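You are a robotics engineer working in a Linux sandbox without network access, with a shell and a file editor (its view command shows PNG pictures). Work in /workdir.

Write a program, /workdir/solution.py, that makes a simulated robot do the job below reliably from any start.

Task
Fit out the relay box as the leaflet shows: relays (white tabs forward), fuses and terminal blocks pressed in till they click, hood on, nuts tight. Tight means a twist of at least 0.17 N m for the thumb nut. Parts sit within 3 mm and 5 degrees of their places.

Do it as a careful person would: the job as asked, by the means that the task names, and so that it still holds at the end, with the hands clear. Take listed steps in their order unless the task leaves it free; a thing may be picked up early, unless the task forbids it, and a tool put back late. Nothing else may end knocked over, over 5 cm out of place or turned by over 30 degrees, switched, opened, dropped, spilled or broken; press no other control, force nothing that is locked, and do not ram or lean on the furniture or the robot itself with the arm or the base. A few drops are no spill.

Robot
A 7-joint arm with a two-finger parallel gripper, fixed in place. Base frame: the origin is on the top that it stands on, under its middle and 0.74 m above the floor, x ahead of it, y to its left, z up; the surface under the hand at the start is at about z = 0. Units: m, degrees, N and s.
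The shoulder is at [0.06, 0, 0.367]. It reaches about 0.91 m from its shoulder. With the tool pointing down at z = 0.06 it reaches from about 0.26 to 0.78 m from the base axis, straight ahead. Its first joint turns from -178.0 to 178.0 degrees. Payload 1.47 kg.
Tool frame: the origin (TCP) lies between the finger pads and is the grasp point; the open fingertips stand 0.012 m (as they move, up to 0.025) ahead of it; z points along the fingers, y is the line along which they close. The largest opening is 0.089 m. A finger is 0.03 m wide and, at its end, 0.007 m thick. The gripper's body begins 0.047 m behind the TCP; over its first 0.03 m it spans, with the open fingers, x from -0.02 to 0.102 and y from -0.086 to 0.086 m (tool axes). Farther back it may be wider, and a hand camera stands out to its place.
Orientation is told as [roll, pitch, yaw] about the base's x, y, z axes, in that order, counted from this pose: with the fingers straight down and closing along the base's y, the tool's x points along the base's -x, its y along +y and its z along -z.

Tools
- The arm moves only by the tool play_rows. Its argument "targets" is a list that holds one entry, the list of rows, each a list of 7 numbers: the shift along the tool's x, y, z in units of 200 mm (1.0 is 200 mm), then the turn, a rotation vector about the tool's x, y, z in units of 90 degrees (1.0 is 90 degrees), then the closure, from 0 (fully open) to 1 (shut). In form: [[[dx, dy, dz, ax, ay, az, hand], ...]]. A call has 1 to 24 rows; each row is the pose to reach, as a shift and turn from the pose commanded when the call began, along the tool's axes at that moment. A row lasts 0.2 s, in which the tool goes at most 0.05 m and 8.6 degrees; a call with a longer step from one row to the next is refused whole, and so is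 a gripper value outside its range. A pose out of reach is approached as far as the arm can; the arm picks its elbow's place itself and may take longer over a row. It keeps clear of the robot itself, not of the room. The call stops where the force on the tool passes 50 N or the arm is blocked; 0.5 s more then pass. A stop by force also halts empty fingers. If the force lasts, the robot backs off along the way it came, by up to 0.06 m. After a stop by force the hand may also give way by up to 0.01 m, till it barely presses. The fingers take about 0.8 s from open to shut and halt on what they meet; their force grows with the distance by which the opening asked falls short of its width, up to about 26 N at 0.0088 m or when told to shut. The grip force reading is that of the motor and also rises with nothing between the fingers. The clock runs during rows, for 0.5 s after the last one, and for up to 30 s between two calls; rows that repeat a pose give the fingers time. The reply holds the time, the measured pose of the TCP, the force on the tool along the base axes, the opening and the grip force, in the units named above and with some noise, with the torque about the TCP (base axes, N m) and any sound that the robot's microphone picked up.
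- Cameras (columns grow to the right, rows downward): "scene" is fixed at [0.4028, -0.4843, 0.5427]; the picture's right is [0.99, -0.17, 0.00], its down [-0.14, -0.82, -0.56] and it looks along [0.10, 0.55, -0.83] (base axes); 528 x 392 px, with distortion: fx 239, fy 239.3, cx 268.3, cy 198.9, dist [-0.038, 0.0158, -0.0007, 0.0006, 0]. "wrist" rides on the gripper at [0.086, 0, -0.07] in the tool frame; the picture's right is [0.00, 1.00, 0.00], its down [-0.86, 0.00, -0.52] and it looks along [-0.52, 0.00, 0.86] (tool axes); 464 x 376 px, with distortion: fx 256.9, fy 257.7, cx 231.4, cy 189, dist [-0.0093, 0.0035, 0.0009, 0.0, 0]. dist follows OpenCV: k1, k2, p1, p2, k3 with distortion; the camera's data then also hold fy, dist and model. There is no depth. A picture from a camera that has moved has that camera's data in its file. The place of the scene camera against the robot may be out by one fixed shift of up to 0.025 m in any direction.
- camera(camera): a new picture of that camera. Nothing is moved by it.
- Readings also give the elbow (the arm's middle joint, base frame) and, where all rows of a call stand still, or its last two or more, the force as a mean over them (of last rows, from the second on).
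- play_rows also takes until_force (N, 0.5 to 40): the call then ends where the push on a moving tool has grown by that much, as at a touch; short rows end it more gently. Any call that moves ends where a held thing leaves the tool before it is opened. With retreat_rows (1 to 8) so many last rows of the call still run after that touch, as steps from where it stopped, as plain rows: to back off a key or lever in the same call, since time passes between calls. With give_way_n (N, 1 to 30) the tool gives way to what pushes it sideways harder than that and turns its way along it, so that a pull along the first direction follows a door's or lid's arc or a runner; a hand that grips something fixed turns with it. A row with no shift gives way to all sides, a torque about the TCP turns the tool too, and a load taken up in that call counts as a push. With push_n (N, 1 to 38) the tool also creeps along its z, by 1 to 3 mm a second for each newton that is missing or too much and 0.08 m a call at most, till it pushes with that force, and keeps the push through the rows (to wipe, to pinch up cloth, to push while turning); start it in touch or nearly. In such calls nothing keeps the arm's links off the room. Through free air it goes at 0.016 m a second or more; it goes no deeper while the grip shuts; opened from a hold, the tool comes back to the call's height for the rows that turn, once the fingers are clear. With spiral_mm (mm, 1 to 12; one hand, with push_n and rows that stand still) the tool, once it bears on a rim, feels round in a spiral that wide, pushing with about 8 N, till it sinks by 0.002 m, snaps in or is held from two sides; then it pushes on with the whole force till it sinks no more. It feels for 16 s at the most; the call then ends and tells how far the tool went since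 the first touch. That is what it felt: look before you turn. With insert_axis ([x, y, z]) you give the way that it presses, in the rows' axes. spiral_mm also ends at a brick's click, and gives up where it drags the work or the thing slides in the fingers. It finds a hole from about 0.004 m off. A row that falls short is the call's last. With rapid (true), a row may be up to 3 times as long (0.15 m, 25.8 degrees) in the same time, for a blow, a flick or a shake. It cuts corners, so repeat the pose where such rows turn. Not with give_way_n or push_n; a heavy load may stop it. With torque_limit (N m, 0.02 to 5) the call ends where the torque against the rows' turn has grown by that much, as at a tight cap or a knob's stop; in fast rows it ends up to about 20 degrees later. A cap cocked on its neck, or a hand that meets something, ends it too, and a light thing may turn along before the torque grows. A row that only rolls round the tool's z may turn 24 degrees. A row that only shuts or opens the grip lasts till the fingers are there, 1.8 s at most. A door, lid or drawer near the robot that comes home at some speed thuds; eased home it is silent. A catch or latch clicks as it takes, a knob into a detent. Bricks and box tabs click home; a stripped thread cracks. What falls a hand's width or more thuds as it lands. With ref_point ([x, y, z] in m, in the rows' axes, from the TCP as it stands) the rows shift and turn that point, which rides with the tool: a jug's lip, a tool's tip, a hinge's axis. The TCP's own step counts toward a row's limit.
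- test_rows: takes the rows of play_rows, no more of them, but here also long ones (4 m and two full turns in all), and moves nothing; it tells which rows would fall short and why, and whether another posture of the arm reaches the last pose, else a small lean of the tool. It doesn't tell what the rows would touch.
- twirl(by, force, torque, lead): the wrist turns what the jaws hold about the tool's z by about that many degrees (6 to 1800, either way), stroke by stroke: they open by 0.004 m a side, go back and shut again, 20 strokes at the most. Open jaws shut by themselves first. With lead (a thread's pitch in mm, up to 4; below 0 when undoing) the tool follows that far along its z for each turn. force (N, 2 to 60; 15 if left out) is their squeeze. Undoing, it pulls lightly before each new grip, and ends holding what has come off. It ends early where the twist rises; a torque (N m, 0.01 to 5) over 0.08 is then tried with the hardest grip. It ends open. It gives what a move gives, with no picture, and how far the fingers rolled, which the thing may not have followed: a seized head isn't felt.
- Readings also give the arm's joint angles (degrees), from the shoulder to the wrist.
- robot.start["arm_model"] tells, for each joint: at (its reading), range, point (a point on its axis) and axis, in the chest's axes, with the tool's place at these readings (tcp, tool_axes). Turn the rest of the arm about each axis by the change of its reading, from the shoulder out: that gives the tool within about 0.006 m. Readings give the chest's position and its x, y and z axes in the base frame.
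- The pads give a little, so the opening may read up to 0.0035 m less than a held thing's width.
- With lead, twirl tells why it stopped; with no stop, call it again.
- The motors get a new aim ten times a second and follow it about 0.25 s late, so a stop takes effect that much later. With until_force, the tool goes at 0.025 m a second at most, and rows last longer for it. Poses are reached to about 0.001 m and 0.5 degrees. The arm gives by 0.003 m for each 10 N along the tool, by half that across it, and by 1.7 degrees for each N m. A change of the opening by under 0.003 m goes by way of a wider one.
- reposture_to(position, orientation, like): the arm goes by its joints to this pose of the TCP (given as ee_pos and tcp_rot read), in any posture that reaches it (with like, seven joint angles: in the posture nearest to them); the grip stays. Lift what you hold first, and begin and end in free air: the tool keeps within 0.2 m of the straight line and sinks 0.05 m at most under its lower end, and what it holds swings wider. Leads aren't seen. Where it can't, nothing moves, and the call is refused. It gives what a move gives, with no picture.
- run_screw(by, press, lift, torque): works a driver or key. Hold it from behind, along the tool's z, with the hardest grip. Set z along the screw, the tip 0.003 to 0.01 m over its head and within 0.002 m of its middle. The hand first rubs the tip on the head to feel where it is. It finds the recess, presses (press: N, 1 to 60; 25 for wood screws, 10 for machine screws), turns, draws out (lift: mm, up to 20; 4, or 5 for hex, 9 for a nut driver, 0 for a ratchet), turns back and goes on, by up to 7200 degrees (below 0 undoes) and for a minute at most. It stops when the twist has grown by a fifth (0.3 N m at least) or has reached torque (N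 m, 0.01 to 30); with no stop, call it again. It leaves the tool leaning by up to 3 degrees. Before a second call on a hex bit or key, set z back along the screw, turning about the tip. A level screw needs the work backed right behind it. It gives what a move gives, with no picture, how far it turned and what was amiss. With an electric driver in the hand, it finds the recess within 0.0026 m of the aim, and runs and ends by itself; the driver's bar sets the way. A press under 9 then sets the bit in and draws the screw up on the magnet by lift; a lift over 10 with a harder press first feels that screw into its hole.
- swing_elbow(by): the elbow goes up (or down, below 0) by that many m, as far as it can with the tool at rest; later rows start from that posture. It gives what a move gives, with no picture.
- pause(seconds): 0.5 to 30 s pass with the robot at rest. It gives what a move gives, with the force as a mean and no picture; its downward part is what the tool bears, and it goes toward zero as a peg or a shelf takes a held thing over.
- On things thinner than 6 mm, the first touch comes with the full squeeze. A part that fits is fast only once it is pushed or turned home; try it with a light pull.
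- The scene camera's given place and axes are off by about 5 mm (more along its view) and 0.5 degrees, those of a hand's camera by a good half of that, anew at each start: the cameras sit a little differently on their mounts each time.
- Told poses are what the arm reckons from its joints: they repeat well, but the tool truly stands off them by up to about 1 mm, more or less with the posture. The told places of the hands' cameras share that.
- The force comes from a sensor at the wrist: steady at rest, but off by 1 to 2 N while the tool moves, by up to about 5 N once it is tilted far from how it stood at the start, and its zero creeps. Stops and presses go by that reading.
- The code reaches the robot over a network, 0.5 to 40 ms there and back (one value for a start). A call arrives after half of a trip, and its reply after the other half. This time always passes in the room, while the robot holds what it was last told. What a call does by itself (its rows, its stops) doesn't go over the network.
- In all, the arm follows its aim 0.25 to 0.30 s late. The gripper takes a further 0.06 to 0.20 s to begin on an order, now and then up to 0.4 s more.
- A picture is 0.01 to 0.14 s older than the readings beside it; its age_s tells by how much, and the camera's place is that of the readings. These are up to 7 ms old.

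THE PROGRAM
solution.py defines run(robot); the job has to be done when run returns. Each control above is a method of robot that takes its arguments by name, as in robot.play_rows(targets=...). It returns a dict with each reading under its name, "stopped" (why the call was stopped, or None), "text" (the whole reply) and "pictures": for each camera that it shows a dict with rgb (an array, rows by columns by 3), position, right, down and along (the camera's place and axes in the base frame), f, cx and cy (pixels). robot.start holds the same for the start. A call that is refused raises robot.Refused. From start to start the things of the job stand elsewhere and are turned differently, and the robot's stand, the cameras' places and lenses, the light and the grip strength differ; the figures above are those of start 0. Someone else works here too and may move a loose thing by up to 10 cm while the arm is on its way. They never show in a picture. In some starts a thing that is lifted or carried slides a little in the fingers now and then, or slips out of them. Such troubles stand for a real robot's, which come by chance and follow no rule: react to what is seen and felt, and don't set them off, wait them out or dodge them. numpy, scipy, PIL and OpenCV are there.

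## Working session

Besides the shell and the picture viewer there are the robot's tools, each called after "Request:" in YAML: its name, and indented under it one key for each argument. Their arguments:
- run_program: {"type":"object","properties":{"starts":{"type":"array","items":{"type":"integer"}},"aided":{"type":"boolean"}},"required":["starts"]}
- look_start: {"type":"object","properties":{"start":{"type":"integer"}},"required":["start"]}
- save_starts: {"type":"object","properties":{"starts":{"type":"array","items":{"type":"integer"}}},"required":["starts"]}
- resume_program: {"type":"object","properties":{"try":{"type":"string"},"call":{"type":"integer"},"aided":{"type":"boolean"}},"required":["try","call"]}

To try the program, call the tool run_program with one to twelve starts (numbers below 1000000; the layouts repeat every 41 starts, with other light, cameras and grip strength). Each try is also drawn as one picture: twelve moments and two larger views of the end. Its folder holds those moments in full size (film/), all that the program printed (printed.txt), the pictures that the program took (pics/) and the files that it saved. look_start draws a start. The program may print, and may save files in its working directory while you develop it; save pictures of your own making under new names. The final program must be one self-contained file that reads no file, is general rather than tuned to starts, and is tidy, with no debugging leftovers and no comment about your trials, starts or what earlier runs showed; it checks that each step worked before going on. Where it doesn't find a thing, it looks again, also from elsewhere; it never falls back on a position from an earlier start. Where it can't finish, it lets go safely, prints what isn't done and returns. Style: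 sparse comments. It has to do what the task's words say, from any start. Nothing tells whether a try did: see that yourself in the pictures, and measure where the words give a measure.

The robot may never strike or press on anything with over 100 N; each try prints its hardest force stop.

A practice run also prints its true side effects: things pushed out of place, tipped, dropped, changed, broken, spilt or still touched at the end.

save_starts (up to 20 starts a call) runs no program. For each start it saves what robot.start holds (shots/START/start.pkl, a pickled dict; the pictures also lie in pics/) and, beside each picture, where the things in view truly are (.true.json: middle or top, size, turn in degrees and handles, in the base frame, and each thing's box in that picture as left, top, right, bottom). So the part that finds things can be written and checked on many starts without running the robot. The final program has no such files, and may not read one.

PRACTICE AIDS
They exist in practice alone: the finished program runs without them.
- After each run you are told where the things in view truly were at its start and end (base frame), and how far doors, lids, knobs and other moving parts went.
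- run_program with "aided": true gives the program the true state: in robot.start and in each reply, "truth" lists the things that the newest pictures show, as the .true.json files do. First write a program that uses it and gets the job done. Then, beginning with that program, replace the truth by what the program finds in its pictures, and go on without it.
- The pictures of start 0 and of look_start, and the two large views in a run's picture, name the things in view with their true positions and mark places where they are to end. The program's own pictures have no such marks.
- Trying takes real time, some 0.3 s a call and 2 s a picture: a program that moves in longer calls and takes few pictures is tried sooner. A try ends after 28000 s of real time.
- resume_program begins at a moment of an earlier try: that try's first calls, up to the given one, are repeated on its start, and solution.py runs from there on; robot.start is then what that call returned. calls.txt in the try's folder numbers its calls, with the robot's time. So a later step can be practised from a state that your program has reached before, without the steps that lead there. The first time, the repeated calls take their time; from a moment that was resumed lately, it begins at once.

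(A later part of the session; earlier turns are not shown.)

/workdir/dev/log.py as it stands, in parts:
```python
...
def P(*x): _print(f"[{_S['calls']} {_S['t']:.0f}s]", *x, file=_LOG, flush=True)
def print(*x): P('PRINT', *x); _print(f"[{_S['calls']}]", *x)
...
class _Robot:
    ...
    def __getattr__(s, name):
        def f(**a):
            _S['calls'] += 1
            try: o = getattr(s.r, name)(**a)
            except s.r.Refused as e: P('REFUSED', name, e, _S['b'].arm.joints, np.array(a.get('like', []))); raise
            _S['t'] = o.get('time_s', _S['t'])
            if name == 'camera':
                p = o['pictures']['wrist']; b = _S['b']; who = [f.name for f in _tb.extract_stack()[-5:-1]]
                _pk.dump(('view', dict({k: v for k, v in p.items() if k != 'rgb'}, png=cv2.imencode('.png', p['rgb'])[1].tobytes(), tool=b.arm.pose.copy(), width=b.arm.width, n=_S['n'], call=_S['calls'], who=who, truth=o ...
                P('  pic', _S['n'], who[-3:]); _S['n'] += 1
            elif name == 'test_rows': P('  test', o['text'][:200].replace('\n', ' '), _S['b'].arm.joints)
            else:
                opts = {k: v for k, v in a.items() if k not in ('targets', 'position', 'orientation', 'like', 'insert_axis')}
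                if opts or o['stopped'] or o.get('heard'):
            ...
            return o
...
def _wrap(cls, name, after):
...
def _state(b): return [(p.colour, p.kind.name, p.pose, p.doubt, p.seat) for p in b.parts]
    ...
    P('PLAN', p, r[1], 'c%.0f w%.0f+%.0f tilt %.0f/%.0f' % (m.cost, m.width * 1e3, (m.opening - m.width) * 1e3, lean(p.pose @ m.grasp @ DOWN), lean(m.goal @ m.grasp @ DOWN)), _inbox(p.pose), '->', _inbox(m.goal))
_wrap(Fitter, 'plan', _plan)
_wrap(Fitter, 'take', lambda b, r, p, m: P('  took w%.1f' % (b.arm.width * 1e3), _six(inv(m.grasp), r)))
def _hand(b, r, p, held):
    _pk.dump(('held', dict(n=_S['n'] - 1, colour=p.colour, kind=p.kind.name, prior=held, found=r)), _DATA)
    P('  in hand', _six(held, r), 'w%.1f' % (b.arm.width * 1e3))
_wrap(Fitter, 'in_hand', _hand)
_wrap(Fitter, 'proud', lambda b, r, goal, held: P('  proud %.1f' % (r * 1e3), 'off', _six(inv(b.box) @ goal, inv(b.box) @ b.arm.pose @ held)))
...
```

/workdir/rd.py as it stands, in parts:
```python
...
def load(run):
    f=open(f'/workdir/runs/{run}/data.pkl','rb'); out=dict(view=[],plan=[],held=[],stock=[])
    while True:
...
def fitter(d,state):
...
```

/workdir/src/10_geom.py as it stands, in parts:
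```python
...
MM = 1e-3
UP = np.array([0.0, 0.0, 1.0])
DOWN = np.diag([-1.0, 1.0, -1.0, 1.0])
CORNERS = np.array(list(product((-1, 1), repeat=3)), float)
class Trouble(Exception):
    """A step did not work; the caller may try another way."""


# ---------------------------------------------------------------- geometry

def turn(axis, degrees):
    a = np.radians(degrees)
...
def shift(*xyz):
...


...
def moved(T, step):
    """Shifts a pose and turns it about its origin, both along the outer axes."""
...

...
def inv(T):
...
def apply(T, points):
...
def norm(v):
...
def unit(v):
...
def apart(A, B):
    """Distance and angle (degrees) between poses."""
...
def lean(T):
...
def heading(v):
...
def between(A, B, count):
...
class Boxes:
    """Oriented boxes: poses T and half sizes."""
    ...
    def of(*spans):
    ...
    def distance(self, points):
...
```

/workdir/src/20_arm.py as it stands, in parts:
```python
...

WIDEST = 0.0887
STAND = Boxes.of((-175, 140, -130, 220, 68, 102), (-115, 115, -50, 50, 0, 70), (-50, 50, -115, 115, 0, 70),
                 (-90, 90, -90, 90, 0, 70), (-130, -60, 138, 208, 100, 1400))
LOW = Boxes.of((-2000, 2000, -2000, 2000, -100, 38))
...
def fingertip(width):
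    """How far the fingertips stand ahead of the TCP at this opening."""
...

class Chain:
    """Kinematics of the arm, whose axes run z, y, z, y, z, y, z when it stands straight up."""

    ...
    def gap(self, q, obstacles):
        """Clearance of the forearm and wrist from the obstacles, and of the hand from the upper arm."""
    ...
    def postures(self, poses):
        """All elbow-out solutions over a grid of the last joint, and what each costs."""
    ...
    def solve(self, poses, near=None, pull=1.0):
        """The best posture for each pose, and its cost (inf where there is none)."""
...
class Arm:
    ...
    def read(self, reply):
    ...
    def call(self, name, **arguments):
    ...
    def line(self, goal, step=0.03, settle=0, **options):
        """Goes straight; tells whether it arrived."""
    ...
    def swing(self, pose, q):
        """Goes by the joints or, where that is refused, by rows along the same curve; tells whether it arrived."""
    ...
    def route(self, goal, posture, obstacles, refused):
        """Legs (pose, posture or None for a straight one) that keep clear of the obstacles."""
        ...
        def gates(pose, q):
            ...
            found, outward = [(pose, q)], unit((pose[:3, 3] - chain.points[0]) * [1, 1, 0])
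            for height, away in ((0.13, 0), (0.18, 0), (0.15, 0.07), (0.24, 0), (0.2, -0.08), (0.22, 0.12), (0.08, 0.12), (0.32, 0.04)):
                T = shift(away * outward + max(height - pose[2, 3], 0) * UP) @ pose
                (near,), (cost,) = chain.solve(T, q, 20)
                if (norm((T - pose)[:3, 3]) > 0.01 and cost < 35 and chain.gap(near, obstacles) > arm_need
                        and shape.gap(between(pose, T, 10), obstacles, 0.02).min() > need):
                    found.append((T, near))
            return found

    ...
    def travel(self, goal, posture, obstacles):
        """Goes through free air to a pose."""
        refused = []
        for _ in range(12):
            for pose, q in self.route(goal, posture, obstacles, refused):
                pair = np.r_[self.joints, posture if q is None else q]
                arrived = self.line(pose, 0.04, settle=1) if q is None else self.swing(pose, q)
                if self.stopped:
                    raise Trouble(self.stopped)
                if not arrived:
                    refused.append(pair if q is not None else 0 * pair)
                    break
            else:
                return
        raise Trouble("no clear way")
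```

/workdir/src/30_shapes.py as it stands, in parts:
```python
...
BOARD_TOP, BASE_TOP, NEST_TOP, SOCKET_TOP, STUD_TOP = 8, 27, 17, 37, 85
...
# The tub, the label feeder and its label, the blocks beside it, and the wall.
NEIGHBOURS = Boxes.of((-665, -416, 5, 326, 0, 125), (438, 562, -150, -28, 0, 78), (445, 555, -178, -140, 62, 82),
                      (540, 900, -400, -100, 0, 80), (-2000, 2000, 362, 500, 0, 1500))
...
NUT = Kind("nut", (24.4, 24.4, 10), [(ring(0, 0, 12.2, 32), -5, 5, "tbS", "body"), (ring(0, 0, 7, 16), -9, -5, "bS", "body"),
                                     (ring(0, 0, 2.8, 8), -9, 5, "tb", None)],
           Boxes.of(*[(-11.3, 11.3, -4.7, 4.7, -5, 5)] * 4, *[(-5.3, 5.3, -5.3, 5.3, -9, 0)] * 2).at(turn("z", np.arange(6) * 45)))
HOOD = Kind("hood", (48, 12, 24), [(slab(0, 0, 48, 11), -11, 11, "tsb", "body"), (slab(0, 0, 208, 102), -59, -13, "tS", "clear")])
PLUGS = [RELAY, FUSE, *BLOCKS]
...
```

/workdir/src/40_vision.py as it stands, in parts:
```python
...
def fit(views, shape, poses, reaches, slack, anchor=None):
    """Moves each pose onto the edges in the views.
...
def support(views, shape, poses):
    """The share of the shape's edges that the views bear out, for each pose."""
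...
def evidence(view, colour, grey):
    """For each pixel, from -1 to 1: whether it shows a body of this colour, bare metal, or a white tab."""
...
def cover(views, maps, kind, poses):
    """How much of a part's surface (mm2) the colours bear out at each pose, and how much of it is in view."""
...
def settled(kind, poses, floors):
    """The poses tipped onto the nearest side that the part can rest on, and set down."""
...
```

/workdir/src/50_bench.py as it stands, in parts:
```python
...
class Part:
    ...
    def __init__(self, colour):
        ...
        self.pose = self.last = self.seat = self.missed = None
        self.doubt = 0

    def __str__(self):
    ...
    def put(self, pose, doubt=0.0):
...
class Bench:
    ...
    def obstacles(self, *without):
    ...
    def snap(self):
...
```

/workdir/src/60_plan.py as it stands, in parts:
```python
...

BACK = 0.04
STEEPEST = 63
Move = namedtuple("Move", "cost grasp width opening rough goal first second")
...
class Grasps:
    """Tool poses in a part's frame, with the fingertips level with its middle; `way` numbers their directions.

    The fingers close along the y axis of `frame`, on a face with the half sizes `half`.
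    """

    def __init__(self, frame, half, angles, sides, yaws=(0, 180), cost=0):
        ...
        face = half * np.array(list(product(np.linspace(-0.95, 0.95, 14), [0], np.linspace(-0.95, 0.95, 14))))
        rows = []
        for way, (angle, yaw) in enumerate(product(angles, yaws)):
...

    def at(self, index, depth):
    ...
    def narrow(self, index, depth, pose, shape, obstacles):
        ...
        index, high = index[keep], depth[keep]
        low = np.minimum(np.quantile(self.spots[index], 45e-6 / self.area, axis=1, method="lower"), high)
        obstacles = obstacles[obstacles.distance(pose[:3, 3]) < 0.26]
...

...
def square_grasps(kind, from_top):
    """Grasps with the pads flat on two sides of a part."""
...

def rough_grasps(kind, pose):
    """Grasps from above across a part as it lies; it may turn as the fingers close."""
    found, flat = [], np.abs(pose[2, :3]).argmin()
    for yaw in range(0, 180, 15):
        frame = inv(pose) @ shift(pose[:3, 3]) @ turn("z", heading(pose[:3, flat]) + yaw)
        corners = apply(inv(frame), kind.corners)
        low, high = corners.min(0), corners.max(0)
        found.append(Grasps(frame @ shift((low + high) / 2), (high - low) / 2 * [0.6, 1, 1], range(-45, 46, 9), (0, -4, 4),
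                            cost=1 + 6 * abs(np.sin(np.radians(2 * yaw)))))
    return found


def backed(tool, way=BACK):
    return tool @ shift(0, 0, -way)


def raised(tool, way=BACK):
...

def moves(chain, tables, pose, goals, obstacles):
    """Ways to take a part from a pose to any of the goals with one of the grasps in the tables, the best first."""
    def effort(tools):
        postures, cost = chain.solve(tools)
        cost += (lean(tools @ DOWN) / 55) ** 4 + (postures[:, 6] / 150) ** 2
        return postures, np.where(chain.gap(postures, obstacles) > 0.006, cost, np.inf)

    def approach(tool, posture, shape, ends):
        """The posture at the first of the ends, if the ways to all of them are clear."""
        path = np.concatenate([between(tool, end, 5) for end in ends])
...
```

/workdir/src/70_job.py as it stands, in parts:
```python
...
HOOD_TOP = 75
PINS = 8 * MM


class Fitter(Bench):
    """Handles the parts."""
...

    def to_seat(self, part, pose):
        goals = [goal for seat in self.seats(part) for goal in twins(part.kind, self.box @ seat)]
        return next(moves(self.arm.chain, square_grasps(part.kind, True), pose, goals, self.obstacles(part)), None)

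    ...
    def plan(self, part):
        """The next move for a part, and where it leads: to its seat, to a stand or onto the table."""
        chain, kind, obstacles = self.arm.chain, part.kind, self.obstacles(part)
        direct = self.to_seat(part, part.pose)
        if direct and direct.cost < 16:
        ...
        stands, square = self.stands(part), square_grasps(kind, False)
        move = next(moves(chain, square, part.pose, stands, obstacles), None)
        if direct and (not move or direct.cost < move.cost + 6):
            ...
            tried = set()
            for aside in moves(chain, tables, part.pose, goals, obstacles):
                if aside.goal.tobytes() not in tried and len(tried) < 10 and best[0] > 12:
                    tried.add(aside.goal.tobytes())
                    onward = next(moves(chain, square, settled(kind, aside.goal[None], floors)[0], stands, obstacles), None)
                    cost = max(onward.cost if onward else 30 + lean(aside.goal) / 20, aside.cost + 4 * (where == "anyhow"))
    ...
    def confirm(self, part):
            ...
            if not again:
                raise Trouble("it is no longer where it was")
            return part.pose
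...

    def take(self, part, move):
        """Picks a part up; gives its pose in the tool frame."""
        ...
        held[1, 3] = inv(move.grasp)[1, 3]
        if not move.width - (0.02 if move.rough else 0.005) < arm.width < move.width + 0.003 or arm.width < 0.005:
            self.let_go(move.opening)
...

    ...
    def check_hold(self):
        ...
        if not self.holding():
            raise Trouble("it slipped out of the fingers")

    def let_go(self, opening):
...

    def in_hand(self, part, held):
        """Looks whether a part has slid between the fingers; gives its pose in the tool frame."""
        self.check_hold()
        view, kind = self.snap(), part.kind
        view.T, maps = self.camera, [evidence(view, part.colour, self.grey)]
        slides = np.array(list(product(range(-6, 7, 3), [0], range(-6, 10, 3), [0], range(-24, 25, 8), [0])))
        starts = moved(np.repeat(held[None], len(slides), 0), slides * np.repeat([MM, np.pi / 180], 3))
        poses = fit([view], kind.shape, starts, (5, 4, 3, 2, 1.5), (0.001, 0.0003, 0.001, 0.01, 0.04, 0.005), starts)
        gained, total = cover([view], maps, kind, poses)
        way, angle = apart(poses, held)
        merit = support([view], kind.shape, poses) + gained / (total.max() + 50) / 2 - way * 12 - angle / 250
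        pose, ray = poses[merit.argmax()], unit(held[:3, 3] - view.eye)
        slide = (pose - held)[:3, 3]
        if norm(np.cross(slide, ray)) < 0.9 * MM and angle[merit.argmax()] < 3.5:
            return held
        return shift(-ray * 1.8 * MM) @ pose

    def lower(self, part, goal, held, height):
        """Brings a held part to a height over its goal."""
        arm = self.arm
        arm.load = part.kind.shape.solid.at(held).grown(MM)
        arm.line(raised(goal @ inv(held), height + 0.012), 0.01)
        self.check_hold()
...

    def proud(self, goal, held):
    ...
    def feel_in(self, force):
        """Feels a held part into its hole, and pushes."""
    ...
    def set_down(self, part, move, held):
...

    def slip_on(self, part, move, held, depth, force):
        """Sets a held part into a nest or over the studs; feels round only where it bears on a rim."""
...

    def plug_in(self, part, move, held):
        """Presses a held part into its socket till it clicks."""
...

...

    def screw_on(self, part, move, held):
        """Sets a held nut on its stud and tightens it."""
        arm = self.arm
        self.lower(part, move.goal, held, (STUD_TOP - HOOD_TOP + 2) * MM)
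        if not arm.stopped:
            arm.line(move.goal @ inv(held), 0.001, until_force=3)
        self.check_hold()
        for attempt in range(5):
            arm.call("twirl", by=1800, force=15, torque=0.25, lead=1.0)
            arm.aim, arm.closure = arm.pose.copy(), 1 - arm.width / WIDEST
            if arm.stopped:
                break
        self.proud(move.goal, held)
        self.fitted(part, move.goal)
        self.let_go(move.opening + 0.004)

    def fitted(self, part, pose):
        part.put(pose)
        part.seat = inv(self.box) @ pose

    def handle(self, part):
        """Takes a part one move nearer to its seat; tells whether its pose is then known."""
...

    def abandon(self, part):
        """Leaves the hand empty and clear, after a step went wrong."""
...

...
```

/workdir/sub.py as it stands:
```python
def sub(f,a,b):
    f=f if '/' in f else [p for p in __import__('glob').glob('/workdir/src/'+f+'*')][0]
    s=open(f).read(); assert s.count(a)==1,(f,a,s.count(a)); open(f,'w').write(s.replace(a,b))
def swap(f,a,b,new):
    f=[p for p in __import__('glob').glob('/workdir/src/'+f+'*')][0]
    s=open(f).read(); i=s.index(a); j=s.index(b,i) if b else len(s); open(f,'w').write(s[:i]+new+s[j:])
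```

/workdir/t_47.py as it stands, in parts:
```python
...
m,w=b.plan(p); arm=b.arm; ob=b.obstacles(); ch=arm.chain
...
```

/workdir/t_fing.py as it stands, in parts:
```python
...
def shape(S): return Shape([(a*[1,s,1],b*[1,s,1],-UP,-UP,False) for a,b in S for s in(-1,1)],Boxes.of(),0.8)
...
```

```bash
cd /workdir; export OMP_NUM_THREADS=1 OPENBLAS_NUM_THREADS=1; python - <<'E'
from sub import *
sub('30','(438, 562, -150, -28, 0, 78)','(439, 561, -149, -29, 0, 76)')
# grasps
swap('60','    The fingers close along the y axis','        rows = []','''    The fingers close along the y axis of `frame` on a body with the half sizes `half`, or on its `outline` (x, z).
    """

    def __init__(self, frame, half, angles, sides, yaws=(0, 180), cost=0, outline=None):
        self.width, self.cost, self.area = 2 * half[1], cost, max(4 * half[0] * half[2], 200e-6)
        face = half * np.array(list(product(np.linspace(-0.95, 0.95, 14), [0], np.linspace(-0.95, 0.95, 14))))
        if outline is not None:
            planes = ConvexHull(outline).equations
            inside = (face[:, ::2] @ planes[:, :2].T + planes[:, 2] < 0).all(1)
            face, self.area = face[inside], self.area * inside.mean()
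''')
sub('60','45e-6 / self.area, axis=1','min(45e-6 / self.area, 1), axis=1')
swap('60','def rough_grasps(','def backed(','''def rough_grasps(kind, pose):
    """Grasps from above across a part as it lies; it may turn as the fingers close."""
    found, flat = [], np.abs(pose[2, :3]).argmin()
    for yaw in np.arange(0, 180, 7.5):
        frame = inv(pose) @ shift(pose[:3, 3]) @ turn("z", heading(pose[:3, flat]) + yaw)
        corners = apply(inv(frame), kind.corners)
        low, high = corners.min(0), corners.max(0)
        body = apply(inv(frame), CORNERS * kind.half) - (low + high) / 2
        found.append(Grasps(frame @ shift((low + high) / 2), (high - low) / 2 * [0.6, 1, 1], range(-48, 49, 6), range(-9, 10, 3),
                            cost=1 + 6 * abs(np.sin(np.radians(2 * yaw))), outline=body[:, ::2]))
    return found


''')
sub('60','''def moves(chain, tables, pose, goals, obstacles):
    """Ways to take a part from a pose to any of the goals with one of the grasps in the tables, the best first."""''',
'''def moves(chain, tables, pose, goals, obstacles, shunned):
    """Ways to take a part from a pose to any of the goals with one of the grasps in the tables, the best first.

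    Tool poses like the shunned ones come last.
    """''')
sub('60','''(postures[:, 6] / 150) ** 2
''','''(postures[:, 6] / 150) ** 2
        for tool in shunned:
            way, angle = apart(tools, tool)
            cost += 12 * ((way < 0.03) & (angle < 25))
''')
s=open('src/70_job.py').read()
s=s.replace('''        return next(moves(self.arm.chain, square_grasps(part.kind, True), pose, goals, self.obstacles(part)), None)''',
'''        return next(self.moves(part, square_grasps(part.kind, True), pose, goals), None)''')
s=s.replace('''    def to_seat(''','''    def moves(self, part, tables, pose, goals):
        return moves(self.arm.chain, tables, pose, goals, self.obstacles(part), part.shunned)

    def to_seat(''')
s=s.replace('''        chain, kind, obstacles = self.arm.chain, part.kind, self.obstacles(part)
        direct = self.to_seat(part, part.pose)''','''        kind, direct = part.kind, self.to_seat(part, part.pose)''')
s=s.replace('moves(chain, square, part.pose, stands, obstacles)','self.moves(part, square, part.pose, stands)')
s=s.replace('moves(chain, tables, part.pose, goals, obstacles)','self.moves(part, tables, part.pose, goals)')
s=s.replace('moves(chain, square, settled(kind, aside.goal[None], floors)[0], stands, obstacles)','self.moves(part, square, settled(kind, aside.goal[None], floors)[0], stands)')
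s=s.replace('not move.width - (0.02 if move.rough else 0.005) < arm.width < move.width + 0.003 or arm.width < 0.005:','not (0.005 if move.rough else move.width - 0.005) < arm.width < move.width + 0.003:')
s=s.replace('raise Trouble("it is no longer where it was")','raise Mishap("it is no longer where it was")').replace('raise Trouble("it slipped out of the fingers")','raise Mishap("it slipped out of the fingers")')
open('src/70_job.py','w').write(s)
sub('10','''    """A step did not work; the caller may try another way."""
''','''    """A step did not work; the caller may try another way."""


class Mishap(Trouble):
    """A part was moved or slipped, through no fault of the way it was handled."""
''')
sub('50','        self.doubt = 0\n','        self.doubt, self.shunned = 0, []\n')
# routes
sub('20','''            for height, away in ((0.13, 0), (0.18, 0), (0.15, 0.07), (0.24, 0), (0.2, -0.08), (0.22, 0.12), (0.08, 0.12), (0.32, 0.04)):
                T = shift(away * outward + max(height - pose[2, 3], 0) * UP) @ pose
                (near,), (cost,) = chain.solve(T, q, 20)
                if (norm((T - pose)[:3, 3]) > 0.01 and cost < 35 and chain.gap(near, obstacles) > arm_need
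                        and shape.gap(between(pose, T, 10), obstacles, 0.02).min() > need):
                    found.append((T, near))
''','''            shifted = [shift(away * outward + max(height - pose[2, 3], 0) * UP) @ pose
                       for height, away in ((0.13, 0), (0.18, 0), (0.15, 0.07), (0.24, 0), (0.22, 0.12), (0.08, 0.12), (0.32, 0.04))]
            bent = [chain.pose(q + [0, shoulder, 0, elbow, 0, 0, 0]) for shoulder, elbow in ((-15, 0), (0, -15), (-15, -15), (0, -30))]
            for T in shifted[:3] + [backed(pose, 0.06)] + bent + shifted[3:]:
                (near,), (cost,) = chain.solve(T, q, 20)
                if (T[2, 3] > pose[2, 3] + 0.01 and cost < 35 and chain.gap(near, obstacles) > arm_need
                        and shape.gap(between(pose, T, 10), obstacles, 0.02).min() > need):
                    found.append((T, near))
''')
swap('20','''        refused = []
        for _ in range(12):''',None,'''        refused = []
        for _ in range(16):
            legs = self.route(goal, posture, obstacles, refused)
            swings = sum(q is not None for _, q in legs)
            whole = swings == 0 or swings == 1 and legs[0][1] is not None
            for pose, q in legs if whole else legs[:1]:
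                pair = np.zeros(14) if q is None else np.r_[self.joints, q]
                arrived = self.line(pose, 0.04, settle=1) if q is None else self.swing(pose, q)
                if self.stopped:
                    raise (Mishap if "left the tool" in self.stopped else Trouble)(self.stopped)
                if not arrived:
                    refused.append(pair)
                    break
            if whole and arrived:
                return
        raise Trouble("no clear way")


''')
s=open('src/60_plan.py').read(); a=s.index('def backed('); b=s.index('def moves(')
helpers=s[a:b]; open('src/60_plan.py','w').write((s[:a]+s[b:]).replace('BACK = 0.04\n',''))
sub('20','class Chain:',helpers+'class Chain:'); sub('20','WIDEST = 0.0887\n','WIDEST = 0.0887\nBACK = 0.04\n')
# holding
swap('70','    def in_hand(','    def lower(','''    def in_hand(self, part, held):
        """Looks whether a part has slid down or turned between the fingers; gives its pose in the tool frame."""
        self.check_hold()
        if part.kind is HOOD:
            return held
        view, kind = self.snap(), part.kind
        view.T = self.camera
        ray, down = unit(held[:3, 3] - view.eye), unit(-self.arm.pose[2, :3] * [1, 0, 1])
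        across = np.cross(ray, [0, 1, 0])
        slid = shift(np.arange(-6, 12.1, 0.5)[:, None] * MM * (down if abs(down @ across) > 0.5 else across)) @ held
        steps = np.array(list(product(range(-6, 7, 3), [0], range(-6, 10, 3), [0], range(-32, 33, 8), [0])))
        starts = moved(np.repeat(held[None], len(steps), 0), steps * np.repeat([MM, np.pi / 180], 3))
        turned = fit([view], kind.shape, starts, (5, 4, 3, 2, 1.5), (0.001, 0.0003, 0.001, 0.01, 0.04, 0.005), starts)
        poses = np.concatenate([slid, turned])
        gained, total = cover([view], [evidence(view, part.colour, self.grey)], kind, poses)
        way, angle = apart(poses, held)
        merit = support([view], kind.shape, poses) + gained / (total.max() + 50) / 2 - way * 15 - angle / 250
        merit[len(slid):] -= 0.42
        best = merit.argmax()
        return held if way[best] < 1.8 * MM and angle[best] < 4 else poses[best]

''')
swap('70','    def slip_on(','    def plug_in(','''    def slip_on(self, part, goal, held, rim, sunk):
        """Lowers a held part into a nest or over a stud, till it is less than `sunk` over its goal.

        Where it bears on the rim instead, it feels round.
        """
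        arm = self.arm
        for attempt in range(3):
            self.lower(part, goal, held, rim + 4 * MM)
            if not arm.stopped:
                arm.line(raised(goal @ inv(held), -3 * MM), 0.002, until_force=3)
            self.check_hold()
            if self.proud(goal, held) > sunk:
                self.feel_in(5)
                sunk += MM * ("two sides" in str(arm.stopped))
            if self.proud(goal, held) < sunk and norm((arm.pose @ held - goal)[:2, 3]) < 5 * MM:
                return
            arm.line(raised(arm.aim, 0.025), 0.01)
            held = self.in_hand(part, held)
        raise Trouble("it would not go on")

''')
swap('70','    def screw_on(','    def fitted(','''    def screw_on(self, part, move, held):
        """Sets a held nut on its stud and tightens it."""
        arm, rolled = self.arm, 0
        self.slip_on(part, move.goal, held, (STUD_TOP - HOOD_TOP) * MM, 7 * MM)
        arm.load, part.last = Boxes.of(), move.goal[:3, 3]
        for attempt in range(6):
            arm.call("twirl", by=1800, force=15, torque=TWIST, lead=1.0)
            arm.aim, arm.closure = arm.pose.copy(), 1 - arm.width / WIDEST
            rolled += arm.reply.get("fingers rolled") or 0
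            if arm.stopped:
                break
        tight = "rose to the torque" in str(arm.stopped) and rolled > NUT_TURNS * 360
        self.let_go(move.opening + 0.004)
        if not tight:
            raise Trouble("it did not run down the stud")
        self.fitted(part, move.goal)

''')
sub('70','PINS = 8 * MM\n','PINS = 8 * MM\nTWIST = 0.25\nNUT_TURNS = 5\n')
swap('70','    def handle(','    def abandon(','''    def place(self, part, move, where, held):
        clear = 0.06 if part.kind is HOOD else BACK
        self.arm.travel(raised(move.goal @ inv(held), clear), move.second, self.obstacles())
        self.check_hold()
        if not move.rough:
            held = self.in_hand(part, held)
        if where == "seat" and part.kind is HOOD:
            self.slip_on(part, move.goal, held, (STUD_TOP - HOOD_TOP + 4) * MM, 6.5 * MM)
            self.fitted(part, move.goal)
            self.let_go(move.opening)
        elif where == "seat":
            (self.screw_on if part.kind is NUT else self.plug_in)(part, move, held)
        elif where == "stand" and part.kind in PLUGS:
            self.slip_on(part, move.goal, held, PINS, 5.5 * MM)
            part.put(move.goal, MM)
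            self.let_go(move.opening)
        else:
            self.set_down(part, move, held)

    def handle(self, part):
        """Takes a part one move nearer to its seat; tells whether its pose is then known."""
        move, where = self.plan(part)
        tool = part.pose @ move.grasp
        try:
            held = self.take(part, move)
            tool = move.goal @ move.grasp
            self.place(part, move, where, held)
        except Trouble as trouble:
            if not isinstance(trouble, Mishap):
                part.shunned.append(tool)
            raise
        return where == "stand" and part.kind in PLUGS

''')
sub('dev/log.py',"            _S['calls'] += 1\n","            _S['calls'] += 1; _a = _S['b'].arm; _rep = dict(q0=_a.joints.copy(), like=a.get('like'), held=len(_a.load.T), call=_S['calls'])\n")
sub('dev/log.py',"np.array(a.get('like', []))); raise","np.array(a.get('like', []))); _pk.dump(('rep', _rep), _DATA); raise")
sub('dev/log.py',"            if name == 'camera':","            if name == 'reposture_to': _pk.dump(('rep', dict(_rep, q1=np.array(o['joint angles']))), _DATA)\n            if name == 'camera':")
sub('dev/log.py',"_wrap(Fitter, 'plan', _plan)","""_wrap(Fitter, 'plan', _plan)
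_planned = Fitter.plan
def _tryplan(b, p):
    try: return _planned(b, p)
    except Trouble: _pk.dump(('plan', dict(call=_S['calls'], part=b.parts.index(p), parts=_state(b), box=b.box)), _DATA); raise
Fitter.plan = _tryplan""")
sub('dev/log.py',"elif name == 'test_rows': P('  test', o['text'][:200].replace('\\n', ' '), _S['b'].arm.joints)","elif name == 'test_rows': 'every row' in o['text'] or P('  test', o['text'][:200].replace('\\n', ' '), _S['b'].arm.joints)")
sub('/workdir/rd.py',"stock=[])","stock=[],rep=[])")
E
cat > t_49.py <<'E'
from rd import *
d=load('016_start49'); st=[s for s in d['plan'] if s['call']==154][0]; b=fitter(d,st); p=b.parts[st['part']]
i=b.room.distance(b.at(500,-90,30)).argmin(); N=NEIGHBOURS[1:2].at(b.box); b.room.T[i]=N.T[0]; b.room.half[i]=N.half[0]
for T in (p.pose,pickle.load(open('/tmp/T49.pkl','rb'))):
    p.put(T,.0005); t=time.time()
    try: m,w=b.plan(p); G=inv(b.box)@T@m.grasp; print(w,m.cost,m.width,m.opening,lean(G@DOWN),apply(G,[0,0,fingertip(m.width)])*1e3,time.time()-t)
    except Trouble as e: print(e,time.time()-t)
E
python t_49.py; python t_47.py | tail -1
```

```text
anyhow 10.981442096369593 0.03744977574135692 0.04544977574135692 11.977221950097583 [418.27 -71.2    4.09] 2.549107789993286
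anyhow 9.75872626282612 0.03324401675480462 0.04124401675480462 11.97751514974481 [419.76 -82.91   4.06] 1.9049265384674072
[(array([ 260., -280.,  130.]), None), (array([ 172., -347.,  123.]), array([-120.,   27.,   13.,  146.,  -98.,  -31.,  170.])), (array([ 208., -286.,   68.]), None)]
```

```bash
cd /workdir; wc -l src/*; ls runs
```

```text
  183 src/10_geom.py
  290 src/20_arm.py
  144 src/30_shapes.py
  358 src/40_vision.py
  244 src/50_bench.py
  136 src/60_plan.py
  362 src/70_job.py
 1717 total
002_start1
005_start0
006_start0
006_start10
006_start3
007_start0
008_start0
009_start0
009_start22
009_start6
010_start10
010_start11
010_start19
010_start2
010_start21
010_start27
010_start28
010_start31
010_start34
010_start38
010_start6
010_start9
011_start0
011_start7
012_start0
012_start10
012_start6
012_start7
013_start0
013_start7
014_start0
014_start7
015_start0
016_start42
016_start43
016_start45
016_start46
016_start47
016_start49
```

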